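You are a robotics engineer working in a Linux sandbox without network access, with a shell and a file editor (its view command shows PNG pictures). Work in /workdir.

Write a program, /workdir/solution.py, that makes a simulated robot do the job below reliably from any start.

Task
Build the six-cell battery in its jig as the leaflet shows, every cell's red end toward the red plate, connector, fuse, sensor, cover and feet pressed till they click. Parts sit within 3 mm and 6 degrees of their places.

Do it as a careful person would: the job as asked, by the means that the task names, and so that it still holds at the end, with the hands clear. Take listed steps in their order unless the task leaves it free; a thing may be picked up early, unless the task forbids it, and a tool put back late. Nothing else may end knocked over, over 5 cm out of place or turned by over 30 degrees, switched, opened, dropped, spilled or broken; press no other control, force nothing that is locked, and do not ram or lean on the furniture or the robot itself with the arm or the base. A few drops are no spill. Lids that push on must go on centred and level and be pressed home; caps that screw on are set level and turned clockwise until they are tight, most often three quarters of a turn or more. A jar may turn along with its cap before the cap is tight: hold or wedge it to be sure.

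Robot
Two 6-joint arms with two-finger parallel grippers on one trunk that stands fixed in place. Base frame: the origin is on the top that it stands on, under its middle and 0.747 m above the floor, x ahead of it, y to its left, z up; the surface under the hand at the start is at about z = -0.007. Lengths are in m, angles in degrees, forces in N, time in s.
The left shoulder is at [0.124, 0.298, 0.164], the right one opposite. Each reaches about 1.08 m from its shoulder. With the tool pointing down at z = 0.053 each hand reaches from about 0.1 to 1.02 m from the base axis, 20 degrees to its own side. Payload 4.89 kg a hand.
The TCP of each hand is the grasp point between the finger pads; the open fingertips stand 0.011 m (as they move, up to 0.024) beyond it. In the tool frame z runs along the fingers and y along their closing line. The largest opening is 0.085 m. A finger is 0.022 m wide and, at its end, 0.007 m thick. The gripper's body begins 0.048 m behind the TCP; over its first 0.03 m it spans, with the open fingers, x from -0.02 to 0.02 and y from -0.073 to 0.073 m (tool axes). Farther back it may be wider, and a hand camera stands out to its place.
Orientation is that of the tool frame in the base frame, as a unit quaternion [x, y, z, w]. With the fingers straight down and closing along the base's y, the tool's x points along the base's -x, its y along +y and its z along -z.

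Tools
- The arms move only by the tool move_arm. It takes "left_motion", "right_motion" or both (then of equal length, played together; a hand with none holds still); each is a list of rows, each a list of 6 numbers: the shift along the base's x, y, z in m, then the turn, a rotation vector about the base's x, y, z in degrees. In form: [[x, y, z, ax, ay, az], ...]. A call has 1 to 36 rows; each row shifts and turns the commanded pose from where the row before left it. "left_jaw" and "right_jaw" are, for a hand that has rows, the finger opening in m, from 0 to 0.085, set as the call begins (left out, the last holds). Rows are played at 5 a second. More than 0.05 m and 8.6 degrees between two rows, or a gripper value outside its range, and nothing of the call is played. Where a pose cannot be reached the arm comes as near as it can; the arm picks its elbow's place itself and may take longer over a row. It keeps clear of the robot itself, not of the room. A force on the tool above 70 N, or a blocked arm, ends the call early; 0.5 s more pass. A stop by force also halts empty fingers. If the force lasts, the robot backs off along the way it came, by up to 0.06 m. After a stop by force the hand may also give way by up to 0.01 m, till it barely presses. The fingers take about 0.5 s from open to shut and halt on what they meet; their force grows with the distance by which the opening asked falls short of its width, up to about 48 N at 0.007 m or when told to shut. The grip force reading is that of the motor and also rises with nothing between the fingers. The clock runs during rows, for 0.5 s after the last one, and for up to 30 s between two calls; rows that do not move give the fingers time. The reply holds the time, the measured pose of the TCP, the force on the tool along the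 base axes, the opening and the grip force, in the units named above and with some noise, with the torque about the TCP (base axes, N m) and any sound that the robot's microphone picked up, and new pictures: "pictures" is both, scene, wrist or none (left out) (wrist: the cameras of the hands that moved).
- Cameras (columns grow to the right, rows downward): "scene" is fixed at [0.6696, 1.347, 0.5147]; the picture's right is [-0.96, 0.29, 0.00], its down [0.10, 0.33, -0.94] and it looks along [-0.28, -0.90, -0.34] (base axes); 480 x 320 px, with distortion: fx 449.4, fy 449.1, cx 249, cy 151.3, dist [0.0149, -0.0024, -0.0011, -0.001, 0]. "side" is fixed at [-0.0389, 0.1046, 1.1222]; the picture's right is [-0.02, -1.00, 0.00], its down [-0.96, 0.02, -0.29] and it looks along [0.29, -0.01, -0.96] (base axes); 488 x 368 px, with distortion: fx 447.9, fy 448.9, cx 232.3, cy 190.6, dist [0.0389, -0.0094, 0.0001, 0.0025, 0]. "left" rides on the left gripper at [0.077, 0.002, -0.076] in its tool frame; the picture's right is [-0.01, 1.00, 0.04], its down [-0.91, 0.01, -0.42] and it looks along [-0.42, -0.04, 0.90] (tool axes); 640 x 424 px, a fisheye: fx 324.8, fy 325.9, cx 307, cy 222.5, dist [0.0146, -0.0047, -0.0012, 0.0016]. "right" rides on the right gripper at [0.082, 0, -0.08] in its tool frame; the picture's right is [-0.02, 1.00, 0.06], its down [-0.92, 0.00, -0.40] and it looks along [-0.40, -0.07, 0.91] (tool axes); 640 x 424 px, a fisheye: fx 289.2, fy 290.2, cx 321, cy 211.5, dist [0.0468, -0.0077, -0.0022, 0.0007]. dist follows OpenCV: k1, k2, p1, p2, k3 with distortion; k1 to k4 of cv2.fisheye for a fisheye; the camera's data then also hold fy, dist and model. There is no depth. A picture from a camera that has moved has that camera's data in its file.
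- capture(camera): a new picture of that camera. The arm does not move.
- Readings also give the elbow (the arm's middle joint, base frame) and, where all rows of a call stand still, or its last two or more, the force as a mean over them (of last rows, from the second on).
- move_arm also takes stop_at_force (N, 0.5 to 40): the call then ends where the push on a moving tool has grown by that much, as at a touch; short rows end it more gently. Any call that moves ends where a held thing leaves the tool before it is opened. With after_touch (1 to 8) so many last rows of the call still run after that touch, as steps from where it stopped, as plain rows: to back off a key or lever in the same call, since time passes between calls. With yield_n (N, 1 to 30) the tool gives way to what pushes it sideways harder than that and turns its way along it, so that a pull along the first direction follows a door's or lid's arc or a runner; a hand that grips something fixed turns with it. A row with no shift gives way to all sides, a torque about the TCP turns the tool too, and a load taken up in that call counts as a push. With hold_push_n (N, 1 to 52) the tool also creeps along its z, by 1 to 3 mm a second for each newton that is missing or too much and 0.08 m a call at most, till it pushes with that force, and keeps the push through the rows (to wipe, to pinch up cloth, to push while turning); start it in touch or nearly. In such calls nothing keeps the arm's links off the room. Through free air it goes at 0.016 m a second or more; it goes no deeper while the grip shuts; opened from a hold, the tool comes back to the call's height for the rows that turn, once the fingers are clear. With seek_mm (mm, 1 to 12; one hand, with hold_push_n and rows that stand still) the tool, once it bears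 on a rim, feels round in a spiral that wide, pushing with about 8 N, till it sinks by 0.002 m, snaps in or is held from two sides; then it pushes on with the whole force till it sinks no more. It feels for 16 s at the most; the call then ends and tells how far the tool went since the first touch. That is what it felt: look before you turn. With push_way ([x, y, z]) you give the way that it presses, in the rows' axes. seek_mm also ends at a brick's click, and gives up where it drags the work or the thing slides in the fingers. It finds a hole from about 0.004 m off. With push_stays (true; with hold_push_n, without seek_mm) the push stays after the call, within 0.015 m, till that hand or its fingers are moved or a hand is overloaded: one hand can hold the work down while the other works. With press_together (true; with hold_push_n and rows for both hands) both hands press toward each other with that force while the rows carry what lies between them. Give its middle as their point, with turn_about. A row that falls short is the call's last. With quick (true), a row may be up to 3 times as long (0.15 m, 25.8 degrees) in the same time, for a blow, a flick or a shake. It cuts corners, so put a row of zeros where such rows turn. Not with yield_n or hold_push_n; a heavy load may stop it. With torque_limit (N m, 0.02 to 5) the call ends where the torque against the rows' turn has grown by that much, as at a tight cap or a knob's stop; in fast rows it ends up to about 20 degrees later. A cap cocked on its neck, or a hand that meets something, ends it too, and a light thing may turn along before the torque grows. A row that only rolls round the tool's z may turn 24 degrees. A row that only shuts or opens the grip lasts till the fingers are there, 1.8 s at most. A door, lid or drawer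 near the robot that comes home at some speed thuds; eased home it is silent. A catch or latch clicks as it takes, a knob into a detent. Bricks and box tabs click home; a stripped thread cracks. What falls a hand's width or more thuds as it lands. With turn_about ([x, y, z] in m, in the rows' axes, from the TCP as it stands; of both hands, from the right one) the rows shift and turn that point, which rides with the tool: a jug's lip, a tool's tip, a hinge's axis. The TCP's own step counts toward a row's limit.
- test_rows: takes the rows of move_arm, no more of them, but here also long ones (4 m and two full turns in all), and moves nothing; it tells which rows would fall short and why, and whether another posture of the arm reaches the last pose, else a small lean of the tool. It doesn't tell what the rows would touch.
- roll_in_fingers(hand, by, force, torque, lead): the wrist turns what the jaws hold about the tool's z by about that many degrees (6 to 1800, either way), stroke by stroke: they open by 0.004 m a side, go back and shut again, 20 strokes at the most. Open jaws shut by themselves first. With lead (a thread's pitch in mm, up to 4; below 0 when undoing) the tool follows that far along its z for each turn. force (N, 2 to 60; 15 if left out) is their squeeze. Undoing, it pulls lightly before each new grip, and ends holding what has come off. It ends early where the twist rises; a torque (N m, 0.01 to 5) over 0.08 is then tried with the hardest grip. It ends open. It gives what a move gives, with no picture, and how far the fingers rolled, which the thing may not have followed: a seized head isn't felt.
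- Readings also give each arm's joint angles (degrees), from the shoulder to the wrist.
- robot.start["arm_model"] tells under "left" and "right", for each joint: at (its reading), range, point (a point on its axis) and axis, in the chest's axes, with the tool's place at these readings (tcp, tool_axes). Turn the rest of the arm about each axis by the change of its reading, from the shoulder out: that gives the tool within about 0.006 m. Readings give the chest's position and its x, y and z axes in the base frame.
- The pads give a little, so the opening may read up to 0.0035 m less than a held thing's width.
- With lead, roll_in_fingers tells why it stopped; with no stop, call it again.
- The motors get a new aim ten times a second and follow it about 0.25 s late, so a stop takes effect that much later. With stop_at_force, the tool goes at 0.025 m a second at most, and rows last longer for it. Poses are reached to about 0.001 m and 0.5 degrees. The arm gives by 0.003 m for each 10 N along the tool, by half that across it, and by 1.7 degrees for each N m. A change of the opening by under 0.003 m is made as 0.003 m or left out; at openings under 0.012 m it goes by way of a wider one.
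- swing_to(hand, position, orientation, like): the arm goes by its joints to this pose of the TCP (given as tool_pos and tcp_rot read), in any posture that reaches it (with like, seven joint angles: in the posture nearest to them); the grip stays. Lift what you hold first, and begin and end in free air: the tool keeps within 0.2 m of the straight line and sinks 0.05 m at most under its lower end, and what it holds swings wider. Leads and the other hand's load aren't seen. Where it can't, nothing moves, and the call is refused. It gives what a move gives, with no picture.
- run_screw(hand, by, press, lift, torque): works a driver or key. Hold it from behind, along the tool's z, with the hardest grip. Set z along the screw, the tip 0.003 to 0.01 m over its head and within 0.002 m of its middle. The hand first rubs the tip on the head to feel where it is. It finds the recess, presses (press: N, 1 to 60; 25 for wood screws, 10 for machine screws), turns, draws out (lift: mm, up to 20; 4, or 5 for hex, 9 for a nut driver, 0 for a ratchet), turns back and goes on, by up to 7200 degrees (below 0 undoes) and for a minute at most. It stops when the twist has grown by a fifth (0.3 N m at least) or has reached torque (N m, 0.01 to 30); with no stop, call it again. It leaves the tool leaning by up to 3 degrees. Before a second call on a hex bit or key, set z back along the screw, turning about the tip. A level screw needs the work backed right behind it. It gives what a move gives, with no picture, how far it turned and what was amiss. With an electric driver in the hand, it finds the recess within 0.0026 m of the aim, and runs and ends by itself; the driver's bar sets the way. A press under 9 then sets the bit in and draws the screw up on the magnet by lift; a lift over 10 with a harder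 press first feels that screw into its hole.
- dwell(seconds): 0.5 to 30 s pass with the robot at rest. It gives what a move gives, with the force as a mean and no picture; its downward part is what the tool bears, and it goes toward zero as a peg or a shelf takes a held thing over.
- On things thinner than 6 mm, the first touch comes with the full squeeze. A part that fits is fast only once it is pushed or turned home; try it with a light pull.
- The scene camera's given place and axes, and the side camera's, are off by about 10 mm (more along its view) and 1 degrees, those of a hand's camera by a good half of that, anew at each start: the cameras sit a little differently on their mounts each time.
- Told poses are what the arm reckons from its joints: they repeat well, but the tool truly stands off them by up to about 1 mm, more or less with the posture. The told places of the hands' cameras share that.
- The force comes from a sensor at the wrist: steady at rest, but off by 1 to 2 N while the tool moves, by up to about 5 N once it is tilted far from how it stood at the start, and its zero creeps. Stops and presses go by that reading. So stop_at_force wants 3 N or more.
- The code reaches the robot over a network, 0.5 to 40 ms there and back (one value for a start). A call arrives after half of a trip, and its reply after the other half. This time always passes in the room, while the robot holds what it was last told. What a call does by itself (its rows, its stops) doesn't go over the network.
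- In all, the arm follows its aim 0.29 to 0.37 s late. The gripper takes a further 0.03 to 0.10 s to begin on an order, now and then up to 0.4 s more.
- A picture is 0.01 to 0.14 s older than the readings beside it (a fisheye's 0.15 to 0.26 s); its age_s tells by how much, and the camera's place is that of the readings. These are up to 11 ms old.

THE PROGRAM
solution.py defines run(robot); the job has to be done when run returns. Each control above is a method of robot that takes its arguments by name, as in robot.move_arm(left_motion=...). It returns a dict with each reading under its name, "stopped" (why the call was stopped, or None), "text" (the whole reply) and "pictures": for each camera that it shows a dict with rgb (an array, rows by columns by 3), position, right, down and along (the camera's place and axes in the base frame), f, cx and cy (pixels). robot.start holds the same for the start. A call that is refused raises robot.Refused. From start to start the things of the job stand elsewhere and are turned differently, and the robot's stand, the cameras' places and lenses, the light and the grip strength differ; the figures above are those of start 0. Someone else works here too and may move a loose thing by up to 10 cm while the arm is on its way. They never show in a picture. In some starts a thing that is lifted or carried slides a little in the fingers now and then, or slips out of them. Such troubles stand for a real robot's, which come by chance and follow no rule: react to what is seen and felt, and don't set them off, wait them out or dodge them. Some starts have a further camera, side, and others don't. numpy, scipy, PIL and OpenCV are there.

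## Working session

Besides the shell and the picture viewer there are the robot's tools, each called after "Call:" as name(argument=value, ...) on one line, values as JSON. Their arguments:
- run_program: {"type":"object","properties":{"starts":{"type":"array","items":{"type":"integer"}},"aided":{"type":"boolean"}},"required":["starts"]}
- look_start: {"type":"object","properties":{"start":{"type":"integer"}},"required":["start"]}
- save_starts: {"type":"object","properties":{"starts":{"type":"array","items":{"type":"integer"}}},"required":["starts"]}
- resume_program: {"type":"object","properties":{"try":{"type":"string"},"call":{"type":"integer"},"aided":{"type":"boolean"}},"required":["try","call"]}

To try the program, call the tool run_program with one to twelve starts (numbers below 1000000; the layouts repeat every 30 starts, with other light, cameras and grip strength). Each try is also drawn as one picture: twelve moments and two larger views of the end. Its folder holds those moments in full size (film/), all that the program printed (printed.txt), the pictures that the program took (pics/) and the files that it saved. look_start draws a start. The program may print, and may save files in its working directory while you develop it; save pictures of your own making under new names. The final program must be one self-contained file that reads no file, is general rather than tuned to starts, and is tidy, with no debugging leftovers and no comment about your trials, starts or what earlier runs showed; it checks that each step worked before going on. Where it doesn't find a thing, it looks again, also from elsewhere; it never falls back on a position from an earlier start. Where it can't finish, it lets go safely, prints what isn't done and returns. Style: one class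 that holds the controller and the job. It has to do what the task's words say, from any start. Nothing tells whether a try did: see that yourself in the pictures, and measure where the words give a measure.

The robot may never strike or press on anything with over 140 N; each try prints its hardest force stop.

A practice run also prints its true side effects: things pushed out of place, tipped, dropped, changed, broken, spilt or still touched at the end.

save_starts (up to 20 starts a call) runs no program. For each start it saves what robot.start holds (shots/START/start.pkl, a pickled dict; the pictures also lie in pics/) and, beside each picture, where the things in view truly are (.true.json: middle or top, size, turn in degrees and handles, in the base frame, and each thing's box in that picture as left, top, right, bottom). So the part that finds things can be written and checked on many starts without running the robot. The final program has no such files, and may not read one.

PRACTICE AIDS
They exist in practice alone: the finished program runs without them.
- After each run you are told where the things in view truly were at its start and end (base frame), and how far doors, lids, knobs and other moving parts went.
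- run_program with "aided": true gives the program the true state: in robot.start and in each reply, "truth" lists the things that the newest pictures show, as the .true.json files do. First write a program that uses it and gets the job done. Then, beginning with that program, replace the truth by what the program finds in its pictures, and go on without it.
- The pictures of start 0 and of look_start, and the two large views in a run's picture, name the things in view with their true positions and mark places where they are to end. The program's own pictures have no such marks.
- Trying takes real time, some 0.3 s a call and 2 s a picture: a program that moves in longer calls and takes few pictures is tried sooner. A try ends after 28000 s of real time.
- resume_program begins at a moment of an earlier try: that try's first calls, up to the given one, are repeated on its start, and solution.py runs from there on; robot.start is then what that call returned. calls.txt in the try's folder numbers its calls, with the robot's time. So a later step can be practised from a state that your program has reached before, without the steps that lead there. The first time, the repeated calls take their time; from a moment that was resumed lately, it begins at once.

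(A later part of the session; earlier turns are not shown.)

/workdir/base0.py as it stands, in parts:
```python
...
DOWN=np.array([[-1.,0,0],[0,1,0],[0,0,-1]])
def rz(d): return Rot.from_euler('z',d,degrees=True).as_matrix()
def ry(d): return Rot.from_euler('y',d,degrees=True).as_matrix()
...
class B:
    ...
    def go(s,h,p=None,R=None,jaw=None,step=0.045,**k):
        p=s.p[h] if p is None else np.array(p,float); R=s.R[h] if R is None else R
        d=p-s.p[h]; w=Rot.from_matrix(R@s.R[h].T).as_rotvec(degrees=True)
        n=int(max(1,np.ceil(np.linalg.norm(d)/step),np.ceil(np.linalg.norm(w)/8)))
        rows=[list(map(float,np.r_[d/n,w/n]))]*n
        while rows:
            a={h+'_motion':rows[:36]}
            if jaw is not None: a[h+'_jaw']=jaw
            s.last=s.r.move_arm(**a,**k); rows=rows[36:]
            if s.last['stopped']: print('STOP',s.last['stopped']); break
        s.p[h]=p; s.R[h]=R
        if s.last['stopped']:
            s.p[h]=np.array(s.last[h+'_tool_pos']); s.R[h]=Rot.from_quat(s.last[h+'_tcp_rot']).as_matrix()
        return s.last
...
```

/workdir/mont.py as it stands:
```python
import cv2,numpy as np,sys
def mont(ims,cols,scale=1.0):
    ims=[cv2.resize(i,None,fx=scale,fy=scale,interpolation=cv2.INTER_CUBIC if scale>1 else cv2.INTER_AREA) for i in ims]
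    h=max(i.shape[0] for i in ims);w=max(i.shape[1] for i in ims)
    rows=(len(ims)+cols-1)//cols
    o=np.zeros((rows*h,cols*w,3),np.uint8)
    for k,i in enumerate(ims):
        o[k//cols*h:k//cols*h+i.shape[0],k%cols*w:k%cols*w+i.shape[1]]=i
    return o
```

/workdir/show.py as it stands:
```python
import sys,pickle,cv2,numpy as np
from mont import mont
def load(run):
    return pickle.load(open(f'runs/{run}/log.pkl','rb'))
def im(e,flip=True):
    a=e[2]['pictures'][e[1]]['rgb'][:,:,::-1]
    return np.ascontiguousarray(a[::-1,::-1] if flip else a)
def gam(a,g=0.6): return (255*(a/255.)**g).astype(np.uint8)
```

```bash
cd /workdir; head -c 7000 runs/005_start0/printed.txt
```

```text
a [-0.0003 -0.0004  0.0004] [ 0.   -0.11  0.  ] [1.1, -0.6, 0.5] 0.0853 None ['time: 3.0', "right joints allow a turn about the tool's z of: [120.0, -220.0]"] wall 1.4
still [ 0.0002 -0.0006  0.0007] [0. 0. 0.] [1.4, -0.6, 0.2] 0.0853 None ['time: 3.9', "right joints allow a turn about the tool's z of: [120.0, -220.0]"] wall 0.4
still [ 0.0002 -0.0006  0.0007] [0. 0. 0.] [1.4, -0.2, 0.6] 0.0853 None ['time: 4.7', "right joints allow a turn about the tool's z of: [120.0, -220.0]"] wall 0.4
still [ 0.0002 -0.0006  0.0007] [0. 0. 0.] [1.5, -0.6, 0.2] 0.0853 None ['time: 5.5', "right joints allow a turn about the tool's z of: [120.0, -220.0]"] wall 0.4
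b [ 0.012  -0.0109  0.0116] [1.13 1.29 9.82] [0.9, 0.5, 1.5] 0.0853 None ['time: 8.3', 'right hand out of reach, approached as far as the arm can: row 11 (row 11: the arm would meet the other arm; short by 0.005 m and 2.0 degrees)', "right joints allow a turn about the tool's z of: [30.0, 0.0]"] wall 1.5
c [ 0.0122 -0.011  -0.0382] [1.14 1.3  9.89] [0.9, 0.5, 1.3] 0.0853 None ['time: 9.1', 'right hand out of reach, approached as far as the arm can: row 1 (row 1: the arm would meet the other arm; short by 0.025 m and 0.0 degrees)', "right joints allow a turn about the tool's z of: [30.0, 0.0]"] wall 0.4
d [ 0.0122 -0.0091 -0.0342] [-0.25  1.27  9.81] [2.1, 5.6, 9.1] 0.0856 None ['time: 12.2', "right joints allow a turn about the tool's z of: [130.0, -220.0]"] wall 1.6
still [ 0.0122 -0.0091 -0.0342] [-0.14  1.05  9.82] [1.6, 4.7, 9.3] 0.0856 None ['time: 13.0', "right joints allow a turn about the tool's z of: [130.0, -220.0]"] wall 0.6
still [ 0.0122 -0.0091 -0.0342] [-0.14  1.05  9.82] [1.7, 4.5, 9.3] 0.0856 None ['time: 13.8', "right joints allow a turn about the tool's z of: [130.0, -220.0]"] wall 0.4
e [ 0.0116 -0.0106 -0.0384] [1.15 1.61 9.87] [-0.1, -0.8, -0.1] 0.0853 None ['time: 15.2', "right joints allow a turn about the tool's z of: [140.0, -200.0]"] wall 0.7
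dict_keys(['stopped', 'text', 'time', 'left_tool_pos', 'left_tcp_rot', 'left_contact_force', 'left_ft_torque', 'left_opening', 'left_grasp_force', 'left_joint angles', 'left_elbow', 'right_tool_pos', 'right_tcp_rot', 'right_contact_force', 'right_ft_torque', 'right_opening', 'right_grasp_force', 'right_joint angles', 'right_elbow', "right joints allow a turn about the tool's z of", 'chest position', 'chest axes', 'pictures'])
[0.106, -0.259, 0.03] {'stopped': None, 'text': "right hand would fall short: row 1, 2 (row 1: the arm would meet the robot's body; short by 0.061 m and 0.0 degrees; no clear posture reaches the last pose from here; it does with the tool turned by [-30.0, -5.0, 1.0] degrees about the base axes)", 'right hand would fall short': "row 1, 2 (row 1: the arm would meet the robot's body; short by 0.061 m and 0.0 degrees; no clear posture reaches the last pose from here; it does with the tool turned by [-30.0, -5.0, 1.0] degrees about the base axes)", 'pictures': {}} wall 0.1
[0.224, -0.478, 0.03] {'stopped': None, 'text': "right hand would fall short: row 1, 2 (row 1: the arm would meet the robot's body; short by 0.097 m and 0.0 degrees; another posture of the arm reaches the last pose)", 'right hand would fall short': "row 1, 2 (row 1: the arm would meet the robot's body; short by 0.097 m and 0.0 degrees; another posture of the arm reaches the last pose)", 'pictures': {}} wall 0.1
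[0.27, -0.478, 0.03] {'stopped': None, 'text': "right hand would fall short: row 2 (row 2: the arm would meet the robot's body; short by 0.044 m and 0.0 degrees; no clear posture reaches the last pose from here; it does with the tool turned by [-15.0, -3.0, 0.0] degrees about the base axes)", 'right hand would fall short': "row 2 (row 2: the arm would meet the robot's body; short by 0.044 m and 0.0 degrees; no clear posture reaches the last pose from here; it does with the tool turned by [-15.0, -3.0, 0.0] degrees about the base axes)", 'pictures': {}} wall 0.1
[0.079, -0.009, 0.02] {'stopped': None, 'text': "right hand would fall short: row 2 (row 2: the arm would meet the robot's body; short by 0.03 m and 0.0 degrees; no clear posture reaches the last pose from here; it does with the tool turned by [-3.0, 15.0, 0.0] degrees about the base axes)", 'right hand would fall short': "row 2 (row 2: the arm would meet the robot's body; short by 0.03 m and 0.0 degrees; no clear posture reaches the last pose from here; it does with the tool turned by [-3.0, 15.0, 0.0] degrees about the base axes)", 'pictures': {}} wall 0.1
[0.033, 0.139, 0.02] {'stopped': None, 'text': "right hand would fall short: row 2 (row 2: the arm would meet the robot's body; short by 0.027 m and 0.0 degrees; no clear posture reaches the last pose from here; it does with the tool turned by [-15.0, -3.0, 0.0] degrees about the base axes)", 'right hand would fall short': "row 2 (row 2: the arm would meet the robot's body; short by 0.027 m and 0.0 degrees; no clear posture reaches the last pose from here; it does with the tool turned by [-15.0, -3.0, 0.0] degrees about the base axes)", 'pictures': {}} wall 0.1
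[0.2, 0.35, 0.02] {'stopped': None, 'text': 'right hand would fall short: row 1, 2 (row 1: the arm would meet the other arm; short by 0.141 m and 0.0 degrees; no clear posture reaches the last pose from here)', 'right hand would fall short': 'row 1, 2 (row 1: the arm would meet the other arm; short by 0.141 m and 0.0 degrees; no clear posture reaches the last pose from here)', 'pictures': {}} wall 0.1
[1.2, 0, 0.1] {'stopped': None, 'text': 'right hand would fall short: row 1, 2 (row 1: joint 3 at its end (1 is at the shoulder); short by 0.341 m and 0.0 degrees; no clear posture reaches the last pose from here)', 'right hand would fall short': 'row 1, 2 (row 1: joint 3 at its end (1 is at the shoulder); short by 0.341 m and 0.0 degrees; no clear posture reaches the last pose from here)', 'pictures': {}} wall 0.1
{'stopped': None, 'text': 'right hand would fall short: row 2 (row 2: joint 6 at its end (1 is at the shoulder); short by 0.002 m and 53.0 degrees; another posture of the arm reaches the last pose)', 'right hand would fall short': 'row 2 (row 2: joint 6 at its end (1 is at the shoulder); short by 0.002 m and 53.0 degrees; another posture of the arm reaches the last pose)', 'pictures': {}}
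f [ 0.0114 -0.0112 -0.036 ] [0.46 1.49 9.76] [-2.0, -1.5, 8.1] 0.0856 None ['time: 17.0', "right joints allow a turn about the tool's z of: [140.0, -200.0]"] wall 0.9
up [ 0.0112 -0.0105 -0.0212] [-0.23  0.34  9.64] [-15.2, -9.0, 46.5] 0.0861 None ['time: 18.7', "right joints allow a turn about the tool's z of: [140.0, -200.0]"] wall 1.1
touch [ 0.0117 -0.0103 -0.0205] [-0.11  0.23  9.64] [-0.7, 0.6, 4.2] 0.0856 stopped in row 4 (right hand): the force on the tool changed by as much as was asked; the commanded pose now lies on the row's line, as far along as the tool got ['time: 20.0', "right joints allow a turn about the tool's z of: [140.0, -200.0]", "stopped in row 4 (right hand): the force on the tool c
```

```bash
cd /workdir; grep -A1 '^dwell' runs/005_start0/printed.txt | cut -c1-120 | grep -v '^--'
python3 - <<'E'
s=open('/workdir/base0.py').read()
s=s.replace("if s.last['stopped']: print('STOP',s.last['stopped']); break","if s.last['stopped'] or 'out of reach' in s.last['text']: print('STOP',s.last['text'][-300:]); break")
s=s.replace("        if s.last['stopped']:\n","        if s.last['stopped'] or 'out of reach' in s.last['text']:\n")
open('/workdir/base0.py','w').write(s)
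E
cat base0.py > solution.py; cat >> solution.py <<'E'
def run(robot):
    b=B(robot)
    h='right'
    def pr(tag):
        r=b.last
        print(tag,np.round(1000*(np.array(r[h+'_tool_pos'])-b.p[h]),1),np.round(Rot.from_matrix(Rot.from_quat(r[h+'_tcp_rot']).as_matrix()@b.R[h].T).as_rotvec(degrees=True),2))
    b.go('left',[0.42,0.45,0.25])
    b.go(h,[0.33,0.1,0.1],DOWN); pr('a')
    for d,n in (([0,0,0],2),([0,0,-.0002],5),([0,0,-.001],5),([0,0,-.003],5),([0,0,.01],3),([0,0,-.01],3),([0,0,.01],3),([.0003,0,0],5),([0,.001,0],4),([0,-.001,0],4)):
        for i in range(n):
            b.last=robot.move_arm(right_motion=[d+[0,0,0],[0]*6]); b.p[h]=b.p[h]+d; pr(str(d))
    for i in range(4):
        b.last=robot.move_arm(right_motion=[[0,0,-.0002,0,0,0]]*15); b.p[h]=b.p[h]+[0,0,-.003]; pr('15 rows')
    for i in range(4):
        b.last=robot.move_arm(right_motion=[[0,0,-.001,0,0,0]]*3,stop_at_force=8); b.p[h]=b.p[h]+[0,0,-.003]; pr('guard')
    for i in range(2):
        b.last=robot.dwell(seconds=3); pr('dwell')
    log=[]
    for h in ('right','left'):
        t,C=b.cam[h]
        sg=1 if h=='right' else -1
        for az,tilt,d,off,jaw in ((0,0,.2,(0,0),.085),(0,0,.2,(0,.07),.06),(0,0,.2,(0,-.07),.04),(0,0,.13,(0,0),.02),(0,25,.17,(0,0),.0),(0,-25,.17,(0,0),.085),(60*sg,0,.2,(0,0),.085),(120*sg,0,.2,(0,0),.085),(170*sg,0,.17,(0,0),.085),(90*sg,15,.25,(0,0),.085),(-50*sg,0,.2,(0,0),.085),(0,0,.16,(-.08,0),.03)):
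            R=rz(az)@ry(tilt)@DOWN
            ray=C@np.array([0,-.2,1])
            b.go(h,np.array([0.325+off[0],0.11+off[1],0])-R@(t+ray*d),R,jaw=jaw)
            t0=time.time()
            r=robot.move_arm(**{h+'_motion':[[0]*6]},pictures='wrist'); log.append(('cal',h,r))
        print('pic wall',time.time()-t0, list(r['pictures']))
        b.go(h,[0.42,-sg*0.4,0.25],DOWN)
    pickle.dump(log,open('log.pkl','wb'))
E
```

```text
dwell [ 0.0117 -0.0103 -0.0205] [0.   0.23 9.64] [-0.3, 0.6, 4.3] 0.0853 None ['time: 21.0'] wall 0.5
[0.4317, 0.0497, 0.0035]
dwell [-0.0004  0.0002 -0.0154] [0.   0.23 9.64] [0.2, -0.2, -0.3] 0.0699 None ['time: 28.1'] wall 0.5
[0.4196, 0.0602, 0.0086]
dwell [ 0.0001 -0.0007 -0.0113] [-0.46  0.34  9.64] [0.6, -0.2, 0.6] 0.0551 None ['time: 34.6'] wall 0.5
[0.4201, 0.0593, 0.0127]
dwell [ 0.0001  0.0001 -0.0083] [-0.23  0.34  9.64] [0.5, -0.1, 1.0] 0.0351 None ['time: 39.9'] wall 0.5
[0.4201, 0.0601, 0.0157]
dwell [-0.0004  0.0003 -0.007 ] [-0.23  0.34  9.64] [1.2, 0.3, 0.5] 0.0183 None ['time: 45.0'] wall 0.5
[0.4196, 0.0603, 0.017]
dwell [-0.0006 -0.0004 -0.0069] [-0.23  0.34  9.64] [0.3, 0.2, 0.1] 0.0087 None ['time: 50.6'] wall 0.5
[0.4194, 0.0596, 0.0171]
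dwell [ 0.001   0.0003 -0.0075] [-0.23  0.34  9.64] [0.3, -0.4, 1.1] 0.0 None ['time: 56.4'] wall 0.6
[0.421, 0.0603, 0.0165]
```

Call:
run_program(starts=[0])

```text
start 0: the program ran to its end; ended at 143 s after 101 calls; force stops 0; side effects: none; picture: runs/006_start0/film.png
truly, at the start (base frame, m): battery shell middle [0.549, 0.39, 0.006], turned 153.0 degrees; minus plate middle [0.433, 0.182, 0.001], turned -5.0 degrees; link plate middle [0.336, 0.498, 0.007], turned -177.0 degrees; link plate middle [0.22, 0.351, 0.001], turned -22.0 degrees; plus plate middle [0.408, 0.55, 0.007], turned -7.0 degrees; battery cell middle [0.186, 0.031, 0.001], turned 56.0 degrees; battery cell middle [0.106, -0.259, 0.001], turned 149.0 degrees; battery cell middle [0.503, -0.368, 0.001], turned 53.0 degrees; battery cell middle [0.328, -0.097, 0.007], turned 44.0 degrees; battery cell middle [0.259, -0.329, 0.007], turned 75.0 degrees; battery cell middle [0.47, -0.072, 0.006], turned 82.0 degrees; protection board middle [0.12, -0.106, 0.001], turned 149.0 degrees; battery connector middle [0.187, 0.151, -0.004], turned -98.0 degrees; thermal fuse middle [0.495, 0.06, -0.004], turned -139.0 degrees; heat sensor middle [0.168, -0.042, -0.004], turned 91.0 degrees; battery cover middle [0.386, 0.404, 0.005], turned 75.0 degrees
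truly, at the end (base frame, m): battery shell middle [0.549, 0.39, 0.006], turned 153.0 degrees; minus plate middle [0.433, 0.182, 0.001], turned -5.0 degrees; link plate middle [0.336, 0.498, 0.007], turned -177.0 degrees; link plate middle [0.22, 0.351, 0.001], turned -22.0 degrees; plus plate middle [0.408, 0.55, 0.007], turned -7.0 degrees; battery cell middle [0.186, 0.031, 0.001], turned 56.0 degrees; battery cell middle [0.106, -0.259, 0.001], turned 149.0 degrees; battery cell middle [0.503, -0.368, 0.001], turned 53.0 degrees; battery cell middle [0.328, -0.097, 0.007], turned 44.0 degrees; battery cell middle [0.259, -0.329, 0.007], turned 75.0 degrees; battery cell middle [0.47, -0.072, 0.006], turned 82.0 degrees; protection board middle [0.12, -0.106, 0.001], turned 149.0 degrees; battery connector middle [0.187, 0.151, -0.004], turned -98.0 degrees; thermal fuse middle [0.495, 0.06, -0.004], turned -139.0 degrees; heat sensor middle [0.168, -0.042, -0.004], turned 91.0 degrees; battery cover middle [0.386, 0.404, 0.005], turned 75.0 degrees
0] [-0.2  0.2  0. ] [ 0.   -0.11  0.  ]
[0, 0, 0] [-0.2  0.2 -0.1] [ 0.   -0.11  0.  ]
[0, 0, -0.0002] [-0.2  0.2  0.1] [ 0.   -0.11  0.  ]
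[0, 0, -0.0002] [-0.2  0.2  0.3] [ 0.   -0.11  0.  ]
[0, 0, -0.0002] [-0.2  0.2  0.5] [ 0.   -0.11  0.  ]
[0, 0, -0.0002] [ 0.   0.1 -0.5] [ 0.   -0.11  0.  ]
[0, 0, -0.0002] [ 0.   0.1 -0.3] [ 0.   -0.11  0.  ]
[0, 0, -0.001] [-0.1  0.2 -0.3] [ 0.   -0.11  0.  ]
[0, 0, -0.001] [ 0.   0.  -0.3] [ 0.   -0.11  0.  ]
[0, 0, -0.001] [-0.2  0.3 -0.5] [ 0.   -0.11  0.  ]
[0, 0, -0.001] [-0.3  0.2 -0.3] [ 0.   -0.11  0.  ]
[0, 0, -0.001] [ 0.   0.3 -0.5] [ 0.   -0.11  0.  ]
[0, 0, -0.003] [-0.1  0.1 -0.5] [ 0.   -0.11  0.  ]
[0, 0, -0.003] [-0.1  0.3  0.4] [ 0.   -0.11  0.  ]
[0, 0, -0.003] [ 0.   0.5 -0.1] [ 0.   -0.11  0.  ]
[0, 0, -0.003] [0.2 0.2 0. ] [ 0.   -0.11  0.  ]
[0, 0, -0.003] [0.  0.2 0. ] [ 0.   -0.11  0.  ]
[0, 0, 0.01] [-0.2  0.   0. ] [ 0.   -0.11  0.  ]
[0, 0, 0.01] [-0.2  0.1 -0.4] [ 0.   -0.11  0.  ]
[0, 0, 0.01] [-0.2  0.2  0. ] [ 0.   -0.11  0.  ]
[0, 0, -0.01] [-0.3  0.2  0. ] [ 0.   -0.11  0.  ]
[0, 0, -0.01] [0.1 0.3 0.1] [ 0.   -0.11  0.  ]
[0, 0, -0.01] [ 0.   0.5 -0.3] [ 0.   -0.11  0.  ]
[0, 0, 0.01] [ 0.1  0.6 -0.3] [ 0.   -0.11  0.  ]
[0, 0, 0.01] [-0.3  0.2 -0.3] [ 0.   -0.11  0.  ]
[0, 0, 0.01] [-0.2  0.3  0.1] [ 0.   -0.11  0.  ]
[0.0003, 0, 0] [-0.5  0.3 -0.1] [ 0.   -0.11  0.  ]
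[0.0003, 0, 0] [-0.8  0.3  0. ] [ 0.   -0.11  0.  ]
[0.0003, 0, 0] [ 0.2  0.2 -0.3] [ 0.   -0.11  0.  ]
[0.0003, 0, 0] [-0.1  0.2 -0.3] [ 0.   -0.11  0.  ]
[0.0003, 0, 0] [-0.4  0.2 -0.3] [ 0.   -0.11  0.  ]
[0, 0.001, 0] [-0.1  0.4  0. ] [ 0.   -0.11  0.  ]
[0, 0.001, 0] [ 0.2  0.3 -0.3] [ 0.   -0.11  0.  ]
[0, 0.001, 0] [ 0.3  0.1 -0.3] [ 0.   -0.11  0.  ]
[0, 0.001, 0] [-0.4  0.4  0. ] [ 0.   -0.11  0.  ]
[0, -0.001, 0] [-0.5  0.6 -0.3] [ 0.   -0.11  0.  ]
[0, -0.001, 0] [ 0.1  0.3 -0.1] [ 0.   -0.11  0.  ]
[0, -0.001, 0] [-0.1  0.4 -0.5] [ 0.   -0.11  0.  ]
[0, -0.001, 0] [-0.4  0.4 -0.1] [ 0.   -0.11  0.  ]
15 rows [-0.5  0.4 -0.5] [ 0.   -0.11  0.  ]
15 rows [-0.6  0.3  0.4] [ 0.   -0.11  0.  ]
15 rows [-0.5  0.3  0.3] [ 0.   -0.11  0.  ]
15 rows [-0.4  0.4  0.1] [ 0.   -0.11  0.  ]
guard [-0.4  0.4  0. ] [ 0.   -0.11  0.  ]
guard [-0.4  0.4 -0.6] [ 0.   -0.11  0.  ]
guard [-0.4  0.5 -0.7] [ 0.   -0.11  0.  ]
guard [-0.3  0.3  0.3] [ 0.   -0.11  0.  ]
dwell [-0.3  0.3  0.4] [ 0.   -0.11  0.  ]
dwell [-0.3  0.3  0.4] [ 0.   -0.11  0.  ]
pic wall 1.054539442062378 ['right']
pic wall 1.1316709518432617 ['left']
```

```bash
cd /workdir
cat > cam.py <<'E'
import numpy as np, cv2
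from scipy.spatial.transform import Rotation as Rot
class V:
    def __init__(s,pic):
        s.rgb=pic['rgb']; s.p=np.array(pic['position'],float)
        R=np.stack([pic['right'],pic['down'],pic['along']],1); u,_,vt=np.linalg.svd(R); s.R=u@vt
        s.f=np.array([pic['f'],pic['fy']]); s.c=np.array([pic['cx'],pic['cy']]); s.k=np.array(pic['dist']); s.p0=s.p.copy(); s.R0=s.R.copy()
    def mount(s,m):
        s.p=s.p0+s.R0@m[:3]; s.R=s.R0@Rot.from_rotvec(m[3:6]).as_matrix(); return s
    def proj(s,P):
        q=(np.asarray(P)-s.p)@s.R; r=np.hypot(q[...,0],q[...,1])+1e-12; t=np.arctan2(r,q[...,2]); t2=t*t; k=s.k
        d=t*(1+t2*(k[0]+t2*(k[1]+t2*(k[2]+t2*k[3]))))
        return q[...,:2]*(d/r)[...,None]*s.f+s.c
    def ray(s,uv):
        x=(np.asarray(uv,float)-s.c)/s.f; d=np.linalg.norm(x,axis=-1)+1e-12; t=d.copy(); k=s.k
        for _ in range(12):
            t2=t*t; t=d/(1+t2*(k[0]+t2*(k[1]+t2*(k[2]+t2*k[3]))))
        return np.concatenate([x*(np.sin(t)/d)[...,None],np.cos(t)[...,None]],-1)@s.R.T
    def hit(s,uv,z):
        r=s.ray(uv); return s.p+r*((z-s.p[2])/r[...,2])[...,None]
    def ortho(s,o,ax,ay,w,h,res):
        X,Y=np.meshgrid((np.arange(w)-(w-1)/2)*res,((h-1)/2-np.arange(h))*res)
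        P=np.asarray(o)+X[...,None]*np.asarray(ax)+Y[...,None]*np.asarray(ay)
        uv=s.proj(P).astype(np.float32)
        return cv2.remap(s.rgb,uv[...,0],uv[...,1],cv2.INTER_CUBIC),P
E
cat > ba1.py <<'E'
from show import *; from cam import *
from scipy.optimize import least_squares
np.set_printoptions(precision=2,suppress=True,linewidth=160)
L=load('006_start0'); vs=[V(e[2]['pictures'][e[1]]) for e in L]; hs=[0 if e[1]=='right' else 1 for e in L]
ims=[v.ortho([.325,.11,0.003],[0,-1,0],[1,0,0],700,320,.0005)[0][:,:,::-1] for v in vs]
cv2.imwrite('v/a.png',mont([ims[i] for i in (0,4,8,12,16,20)],2))
cv2.imwrite('v/b.png',mont([gam(im(L[i])[0:170,130:510],.55) for i in (0,2,3,4,12,14,15,16)],4,1.25))
E
python3 ba1.py
```

```text
(no output)
```

View /workdir/v/a.png

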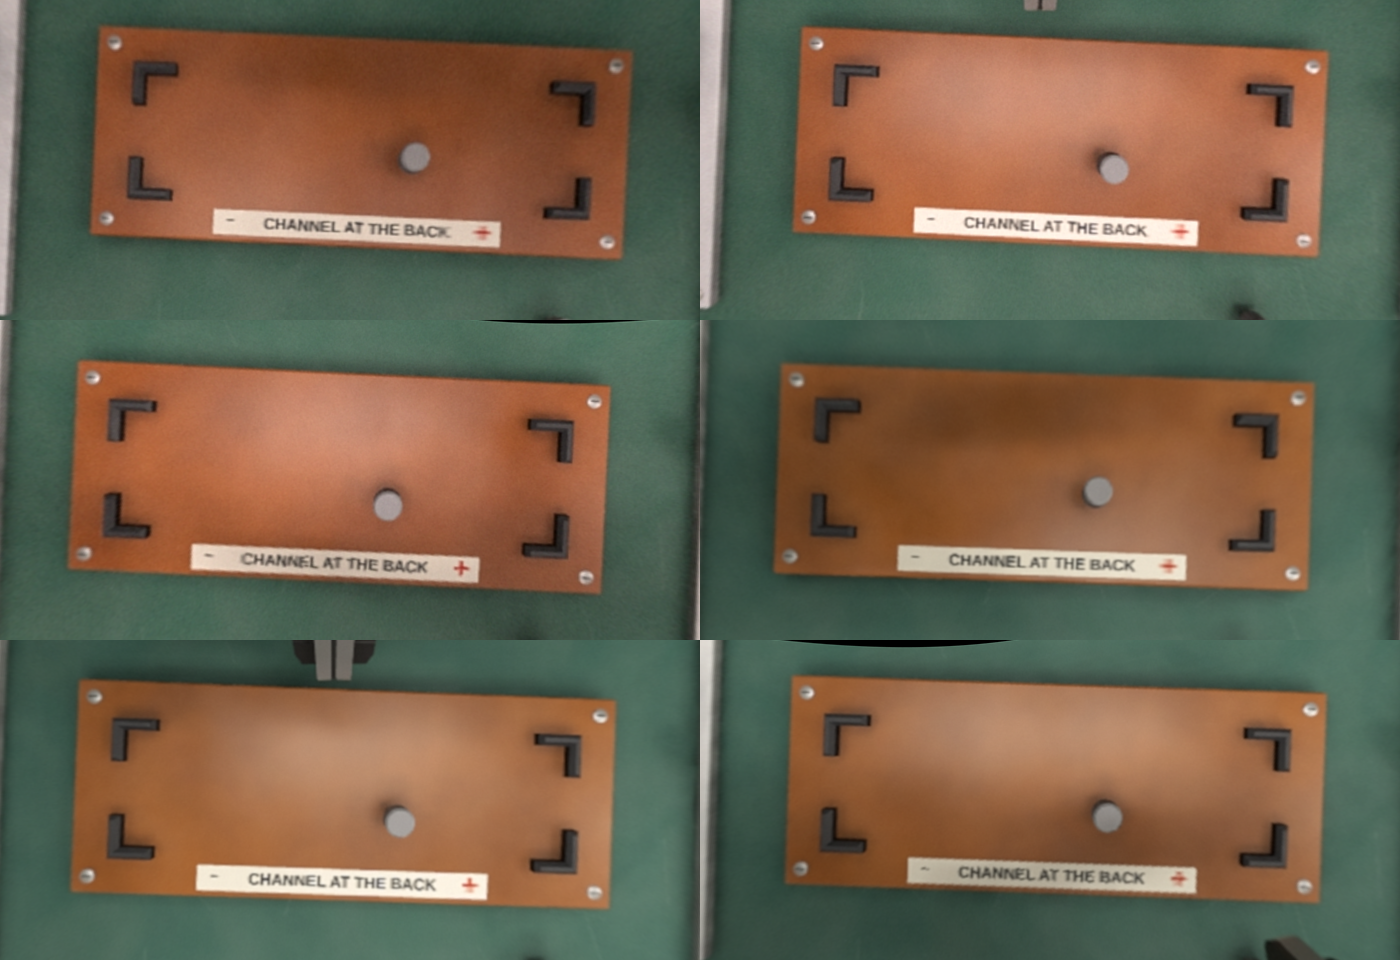

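View /workdir/v/b.png

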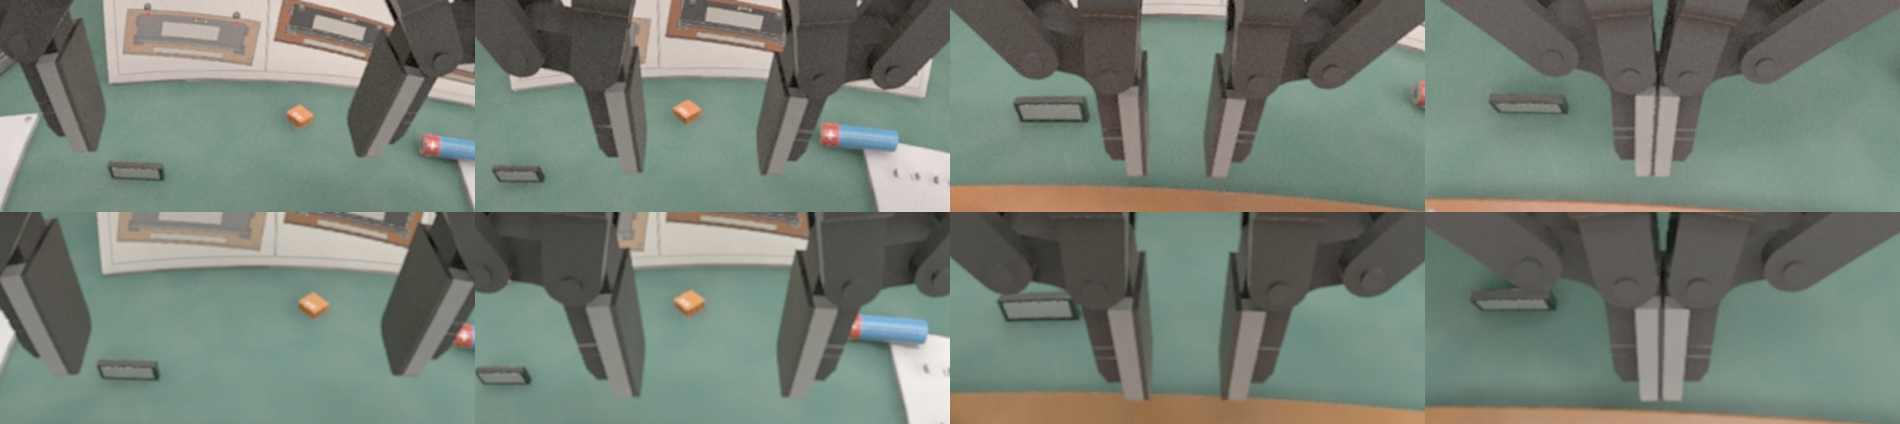

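```bash
cd /workdir; cat > truth.py <<'E'
import json,glob,numpy as np
def truth(s):
    T={}
    for f in glob.glob(f'/workdir/shots/{s}/pics/*.true.json'):
        for t in json.load(open(f))['things']: T[(t['name'],tuple(t['centre']))]=t
    return list(T.values())
E
python3 - <<'E'
from truth import *
from scipy.optimize import linprog
S=[{t['name']:t['size'] for t in truth(s)} for s in range(30)]
keys=[(n,i) for n in sorted(set(k for s in S for k in s)) for i in range(3)]
A=[];b=[]
for si,s in enumerate(S):
    for ki,(n,i) in enumerate(keys):
        if n in s:
            r=np.zeros(30+len(keys)); r[si]=1; r[30+ki]=1
            A+= [r,-r]; b+=[np.log(s[n][i]*1000+.501),-np.log(s[n][i]*1000-.501)]
e=np.zeros(30+len(keys)); e[30+keys.index(('protection board',0))]=1
def rng(j):
    c=np.zeros(len(e)); c[j]=1
    lo=linprog(c,A,b,[e],[np.log(80)],bounds=(None,None)); hi=linprog(-c,A,b,[e],[np.log(80)],bounds=(None,None))
    return np.exp(lo.fun),np.exp(-hi.fun)
for n in sorted(set(k[0] for k in keys)): print(n,['%.2f-%.2f'%rng(30+keys.index((n,i))) for i in range(3)])
print([round(float(np.mean(rng(j))),4) for j in range(30)])
E
cat > fit0.py <<'E'
from show import *; from cam import *
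from scipy.optimize import least_squares
from scipy.ndimage import gaussian_filter1d
np.set_printoptions(precision=2,suppress=True,linewidth=170)
def measure(v,A,B,W):
    if not hasattr(v,'img'): v.img=v.rgb.astype(np.float32)
    a,b=v.proj(A),v.proj(B); m=v.proj((A+B)/2); t=b-a; n=np.stack([-t[:,1],t[:,0]],1); n/=np.linalg.norm(n,axis=1)[:,None]+1e-9
    o=np.arange(-W-2,W+2.01,.5); u=np.linspace(-.4,.4,5)
    uv=(m[:,None,None]+u[None,:,None,None]*t[:,None,None]+o[None,None,:,None]*n[:,None,None]).astype(np.float32).reshape(-1,len(o),2)
    pr=cv2.remap(v.img,uv[...,0],uv[...,1],cv2.INTER_CUBIC,borderMode=cv2.BORDER_REPLICATE).reshape(len(A),5,len(o),3).mean(1)
    g=np.linalg.norm(gaussian_filter1d(pr,1.0,axis=1,order=1),axis=2)*2
    pk=(g[:,1:-1]>g[:,:-2])&(g[:,1:-1]>=g[:,2:])&(np.abs(o[1:-1])<=W)
    sc=np.where(pk,np.sqrt(g[:,1:-1])*np.exp(-.5*(o[1:-1]/W/.8)**2),0); j=sc.argmax(1)+1; i=np.arange(len(A))
    d=o[j]+.25*(g[i,j-1]-g[i,j+1])/np.minimum(g[i,j-1]-2*g[i,j]+g[i,j+1],-1e-6)
    ok=(sc.max(1)>0)&(g[i,j]>2.5)&(m[:,0]>8)&(m[:,0]<632)&(m[:,1]>5)&(m[:,1]<419)
    return m+d[:,None]*n,n,ok
def seg(a,b,n,m=0.0):
    a=np.array(a,float);b=np.array(b,float); t=np.linspace(m,1-m,n+1)[:,None]; P=a+(b-a)*t
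    return np.stack([P[:-1],P[1:]],1)
def rect(x0,x1,y0,y1,z,nx,ny):
    return np.concatenate([seg([x0,y0,z],[x1,y0,z],nx,.02),seg([x1,y0,z],[x1,y1,z],ny,.08),seg([x1,y1,z],[x0,y1,z],nx,.02),seg([x0,y1,z],[x0,y0,z],ny,.08)])
def fit(fun,x0,Ws,prior=None):
    x=np.array(x0,float)
    for W in Ws:
        M=[]
        for v,E,vis in fun(x,True):
            q,n,ok=measure(v,E[:,0],E[:,1],W); M.append((q,n,ok&vis))
        def res(x,split=False):
            r=[(((v.proj(E.mean(1))-q)*n).sum(1))[ok] for (v,E,_),(q,n,ok) in zip(fun(x,False),M)]
            if split: return r
            return np.concatenate(r+([prior(x)] if prior else []))
        s=least_squares(res,x,loss='cauchy',f_scale=max(.3,W/6),x_scale='jac',max_nfev=12); x=s.x
    r=res(x,True)
    print('mad px',np.array([1.48*np.median(np.abs(a)) for a in r]))
    return x
E
cat > ba2.py <<'E'
from fit0 import *
L=load('006_start0'); vs=[V(e[2]['pictures'][e[1]]) for e in L]; hs=[0 if e[1]=='right' else 1 for e in L]
def fun(x,full):
    R=Rot.from_rotvec(np.radians(x[3:6])).as_matrix()@Rot.from_euler('z',-90,degrees=True).as_matrix()
    a,b,la,l0,l1=x[6:11]
    E=np.concatenate([rect(-a,a,-b,b,0,24,10),rect(-la,la,l0,l1,0.2,14,2)])@R.T+x[:3]; E=E/1000
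    for v,h in zip(vs,hs):
        m=x[11+6*h:17+6*h]; v.mount(np.r_[m[:3]/1000,np.radians(m[3:])])
        vis=None
        if full:
            out=np.cross(E[:,1]-E[:,0],[0,0,1]); vis=((v.p-E[:,0])*out).sum(1)<0; vis[68:]=True
        yield v,E,vis
x=fit(fun,[333,108,3,0,0,-2.5,132,52,72,-50,-37]+[0]*12,(20,12,8,4,2,2))
print(x[:11],x[11:17],x[17:]); np.save('cal0.npy',x)
# free pose per view -> kinematic residual
for i in range(24):
    V1=vs; H1=hs; vs=[V1[i]]; hs=[H1[i]]
    import io,contextlib
    with contextlib.redirect_stdout(io.StringIO()):
        y=fit(lambda y,f: fun(np.r_[x[:3]+y,x[3:]],f),[0,0,0],(2,))
    vs=V1;hs=H1; print(y,end=' ' if i%6<5 else '\n')
E
python3 ba2.py
```

```text
battery cell ['64.67-65.28', '18.08-18.37', '18.08-18.37']
battery connector ['27.78-28.24', '7.86-7.99', '20.85-21.11']
battery cover ['224.67-225.55', '57.96-58.29', '12.18-12.35']
battery shell ['224.67-225.55', '57.96-58.29', '18.96-19.07']
heat sensor ['11.97-12.12', '7.86-7.99', '17.48-17.58']
link plate ['4.85-5.12', '40.02-40.27', '16.97-17.18']
minus plate ['4.85-5.12', '40.02-40.27', '16.97-17.18']
plus plate ['4.85-5.12', '40.02-40.27', '16.97-17.18']
protection board ['80.00-80.00', '7.75-7.91', '17.94-18.07']
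rubber foot ['13.48-14.23', '13.48-14.23', '15.11-15.57']
thermal fuse ['15.94-16.08', '7.86-7.99', '17.48-17.58']
[0.9411, 1.0353, 0.964, 0.9341, 1.0653, 0.9982, 0.9893, 1.0653, 1.046, 1.0224, 0.9982, 0.9862, 0.9995, 0.924, 1.0782, 1.003, 1.0617, 1.0653, 0.9706, 0.9862, 0.9862, 0.9507, 1.0782, 0.9965, 0.9965, 1.0484, 0.9341, 1.0417, 0.9965, 1.0288]
mad px [0.19 0.18 0.18 0.2  0.49 0.39 0.65 3.03 0.85 1.9  1.63 0.13 0.14 0.3  0.15 0.17 0.26 0.2  0.23 0.28 0.34 0.09 0.09 0.18]
[329.69 109.92   1.58   0.03   0.18  -2.52 131.49  50.02  70.85 -50.   -37.45] [ 4.99 -5.18  1.16  0.2   0.13 -0.12] [-0.87 -0.38  4.93 -0.24 -0.5   0.39]
[0.02 0.08 0.19] [0.07 0.17 0.13] [-0.1   0.04 -0.05] [-0.    0.28 -0.09] [-0.14  0.33  0.13] [ 0.42  0.01 -0.6 ]
[ 0.24 -1.28 -0.14] [0. 0. 0.] [-0.42 -0.94 -0.08] [0. 0. 0.] [0. 0. 0.] [ 0.03 -0.05 -0.  ]
[-0.03 -0.07 -0.05] [-0.18 -0.13  0.02] [ 0.02  0.22 -0.06] [ 0.04  0.01 -0.02] [0.15 0.02 0.2 ] [ 0.08  0.23 -0.22]
[ 0.05 -0.27  0.1 ] [-0.14 -0.04 -0.05] [-0.21 -0.62 -0.36] [-0.08 -0.13 -0.34] [ 0.01 -0.1  -0.03] [-0.15  0.06  0.11]
```

```bash
cd /workdir; python3 - <<'E'
s=open('ba2.py').read()
s=s.replace("x=fit(fun,[333,108,3,0,0,-2.5,132,52,72,-50,-37]+[0]*12,(20,12,8,4,2,2))","""C=[]
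for v in vs:
    o,P=v.ortho([.325,.11,0.002],[0,-1,0],[1,0,0],700,320,.0005); o=o.astype(int)
    m=((o[...,0]-o[...,1])>20).astype(np.uint8); c=max(cv2.findContours(m,cv2.RETR_EXTERNAL,cv2.CHAIN_APPROX_NONE)[0],key=cv2.contourArea)[:,0]
    q=np.array([c[(c@d).argmax()] for d in ((-1,1),(1,1),(1,-1),(-1,-1))]); C.append(v.proj(P[q[:,1],q[:,0]]))
def r0(x):
    out=[]
    R=Rot.from_euler('z',x[3]-90,degrees=True).as_matrix(); P=(np.array([[-1,-1,0],[1,-1,0],[1,1,0],[-1,1,0]])*[x[4],x[5],0]@R.T+x[:3])/1000
    for v,h,c in zip(vs,hs,C):
        m=x[6+6*h:12+6*h]; v.mount(np.r_[m[:3]/1000,np.radians(m[3:])]); out.append((v.proj(P)-c).ravel())
    return np.concatenate(out)
y=least_squares(r0,[333,108,3,-2.5,132,52]+[0]*12,loss='soft_l1').x; print(y)
x=fit(fun,np.r_[y[:3],0,0,y[3:6],71,-50,-37.4,y[6:]],(5,3,2,2))""")
open('ba2.py','w').write(s)
E
python3 ba2.py
```

```text
[328.74 109.78   1.19  -2.66 130.73  50.66   5.14  -4.88   1.77   0.11   0.05  -0.18  -0.25   0.38   5.19  -0.1   -0.65   0.38]
mad px [0.18 0.17 0.21 0.33 0.23 0.19 0.12 0.22 0.19 0.27 0.16 0.1  0.2  0.39 0.22 0.13 0.63 0.2  2.09 0.75 0.48 2.8  0.35 0.11]
[329.46 109.59   1.82   0.01  -0.01  -2.55 131.43  51.35  70.88 -48.54 -36.02] [ 4.33 -4.02  1.49  0.19  0.18 -0.12] [-1.24  0.84  5.28 -0.23 -0.53  0.41]
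[0.   0.04 0.22] [0.1  0.14 0.05] [-0.14 -0.01  0.07] [-0.09  0.24 -0.04] [-0.12  0.29 -0.37] [ 0.25 -0.04 -0.15]
[ 0.03 -0.02 -0.1 ] [0.09 0.1  0.24] [-0.11 -0.   -0.06] [ 0.14 -0.23  0.24] [ 0.05  0.09 -0.05] [ 0.05 -0.05 -0.03]
[-0.04 -0.13 -0.01] [-0.22 -0.17  0.09] [0.01 0.13 0.02] [-0.01 -0.02  0.04] [ 0.19 -0.04 -0.28] [-0.07  0.22  0.25]
[0. 0. 0.] [ 0.26 -0.64 -0.1 ] [ 0.1  -0.05 -0.19] [0. 0. 0.] [-0.09  0.95  0.04] [-0.09 -0.02  0.07]
```

```bash
cd /workdir; cat > ba3.py <<'E'
from fit0 import *
L=load('006_start0'); vs=[V(e[2]['pictures'][e[1]]) for e in L]; hs=[0 if e[1]=='right' else 1 for e in L]
M=np.array([5.14,-4.88,1.77,0.11,0.05,-0.18,-0.25,0.38,5.19,-0.1,-0.65,0.38])
def setm(M):
    for v,h in zip(vs,hs):
        m=M[6*h:6*h+6]; v.mount(np.r_[m[:3]/1000,np.radians(m[3:])])
R=Rot.from_euler('z',-92.55,degrees=True).as_matrix(); o=np.array([329.2,109.7,1.6])
F=np.array([[-125,-44,0],[125,-44,0],[125,44,0],[-125,44,0]]+[[x,-42.5,0] for x in (-64,-36,-12,12,36,63)])
P=F@R.T+o
for it in range(3):
    setm(M); U=np.zeros((24,len(P),2)); Q=np.zeros((24,len(P)))
    for j,p in enumerate(P):
        I=[cv2.GaussianBlur(v.ortho(p/1000,R[:,0],R[:,1],91,91,.00025)[0][...,2].astype(np.float32),(0,0),1.5) for v in vs]
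        T=(I[3] if it==0 else np.mean(I,0))[22:-22,22:-22]
        for i,v in enumerate(vs):
            c=cv2.matchTemplate(I[i],T,cv2.TM_CCOEFF_NORMED); y,x=np.unravel_index(c[1:-1,1:-1].argmax(),(43,43)); y+=1;x+=1
            dx=x-22+.5*(c[y,x-1]-c[y,x+1])/(c[y,x-1]-2*c[y,x]+c[y,x+1]); dy=y-22+.5*(c[y-1,x]-c[y+1,x])/(c[y-1,x]-2*c[y,x]+c[y+1,x])
            U[i,j]=v.proj((p+.25*(dx*R[:,0]-dy*R[:,1]))/1000); Q[i,j]=c[y,x]
    def res(x):
        setm(x[:12]); X=x[12:].reshape(-1,3)/1000
        return np.array([(v.proj(X)-u)*(q>.7)[:,None] for v,u,q in zip(vs,U,Q)])
    x=least_squares(lambda x:res(x).ravel(),np.r_[M,P.ravel()],loss='soft_l1',f_scale=.5).x; M=x[:12]; P=x[12:].reshape(-1,3)
    print(M); print(res(x).reshape(24,-1).std(1))
print((P-o)@R)
s=open('ba2.py').read(); exec(s[s.index('def fun'):s.index('C=[]')])
x=fit(fun,np.r_[P[:4].mean(0),0,0,-2.55,131.4,51,71,-49,-36.5,M],(3,2,2),prior=lambda x:(x[11:]-M)*np.array([30,30,30,300,300,300]*2))
print(x)
x=fit(fun,x,(2,2)); print(x); np.save('cal0.npy',x)
E
python3 ba3.py
```

```text
/workdir/ba3.py:17: RuntimeWarning: invalid value encountered in scalar divide
  dx=x-22+.5*(c[y,x-1]-c[y,x+1])/(c[y,x-1]-2*c[y,x]+c[y,x+1]); dy=y-22+.5*(c[y-1,x]-c[y+1,x])/(c[y-1,x]-2*c[y,x]+c[y+1,x])
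Traceback (most recent call last):
  File "/workdir/ba3.py", line 22, in <module>
    x=least_squares(lambda x:res(x).ravel(),np.r_[M,P.ravel()],loss='soft_l1',f_scale=.5).x; M=x[:12]; P=x[12:].reshape(-1,3)
      ~~~~~~~~~~~~~^^^^^^^^^^^^^^^^^^^^^^^^^^^^^^^^^^^^^^^^^^^^^^^^^^^^^^^^^^^^^^^^^^^^^^
ValueError: Residuals are not finite in the initial point.
```

```bash
cd /workdir; sed -i 's/+c\[y,x+1\]);/+c[y,x+1]-1e-9);/; s/+c\[y+1,x\])$/+c[y+1,x]-1e-9)/' ba3.py; python3 ba3.py
```

```text
[ 4.06 -5.25  1.26 -0.04  0.3  -0.14 -1.3   0.3   5.33 -0.12 -0.42  0.41]
[0.22 0.23 0.2  0.29 0.16 0.32 0.3  0.35 1.01 0.24 0.42 0.31 0.21 0.34 0.35 0.2  0.19 0.33 0.55 0.8  0.62 0.54 0.27 0.38]
[ 4.03 -5.3   1.24 -0.05  0.31 -0.13 -1.3   0.28  5.34 -0.13 -0.42  0.4 ]
[0.22 0.22 0.2  0.29 0.15 0.31 0.3  0.34 1.01 0.31 0.42 0.33 0.22 0.35 0.35 0.19 0.17 0.33 0.55 0.79 0.62 0.54 0.27 0.38]
[ 4.04 -5.29  1.25 -0.05  0.31 -0.13 -1.3   0.28  5.35 -0.13 -0.42  0.4 ]
[0.22 0.22 0.2  0.29 0.15 0.31 0.3  0.35 1.01 0.29 0.41 0.33 0.22 0.35 0.34 0.19 0.17 0.33 0.55 0.79 0.62 0.54 0.27 0.38]
[[-124.87  -44.6     0.5 ]
 [ 125.14  -43.69   -0.02]
 [ 124.53   43.5     0.57]
 [-124.91   44.04    0.2 ]
 [ -63.45  -42.98    0.4 ]
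 [ -35.34  -42.8     0.42]
 [ -11.48  -42.69    0.37]
 [  12.59  -42.67    0.34]
 [  36.61  -42.62    0.3 ]
 [  63.61  -42.52    0.25]]
mad px [0.19 0.24 0.26 0.31 0.26 0.2  0.16 0.22 0.27 0.25 0.11 0.1  0.17 0.29 0.22 0.12 0.63 0.23 2.14 0.86 0.68 2.78 0.28 0.13]
[329.46 109.55   1.8    0.06  -0.02  -2.52 131.41  51.34  70.88 -48.53 -36.     4.04  -4.07   1.53   0.18   0.26  -0.13  -1.65   0.8    5.34  -0.24  -0.42   0.4 ]
mad px [0.19 0.16 0.21 0.33 0.23 0.2  0.13 0.22 0.19 0.26 0.16 0.1  0.2  0.39 0.21 0.13 0.63 0.21 2.1  0.77 0.48 2.73 0.34 0.1 ]
[329.46 109.59   1.82   0.01  -0.01  -2.55 131.43  51.35  70.88 -48.54 -36.02   4.33  -4.02   1.49   0.19   0.18  -0.12  -1.24   0.84   5.28  -0.23  -0.53   0.41]
```

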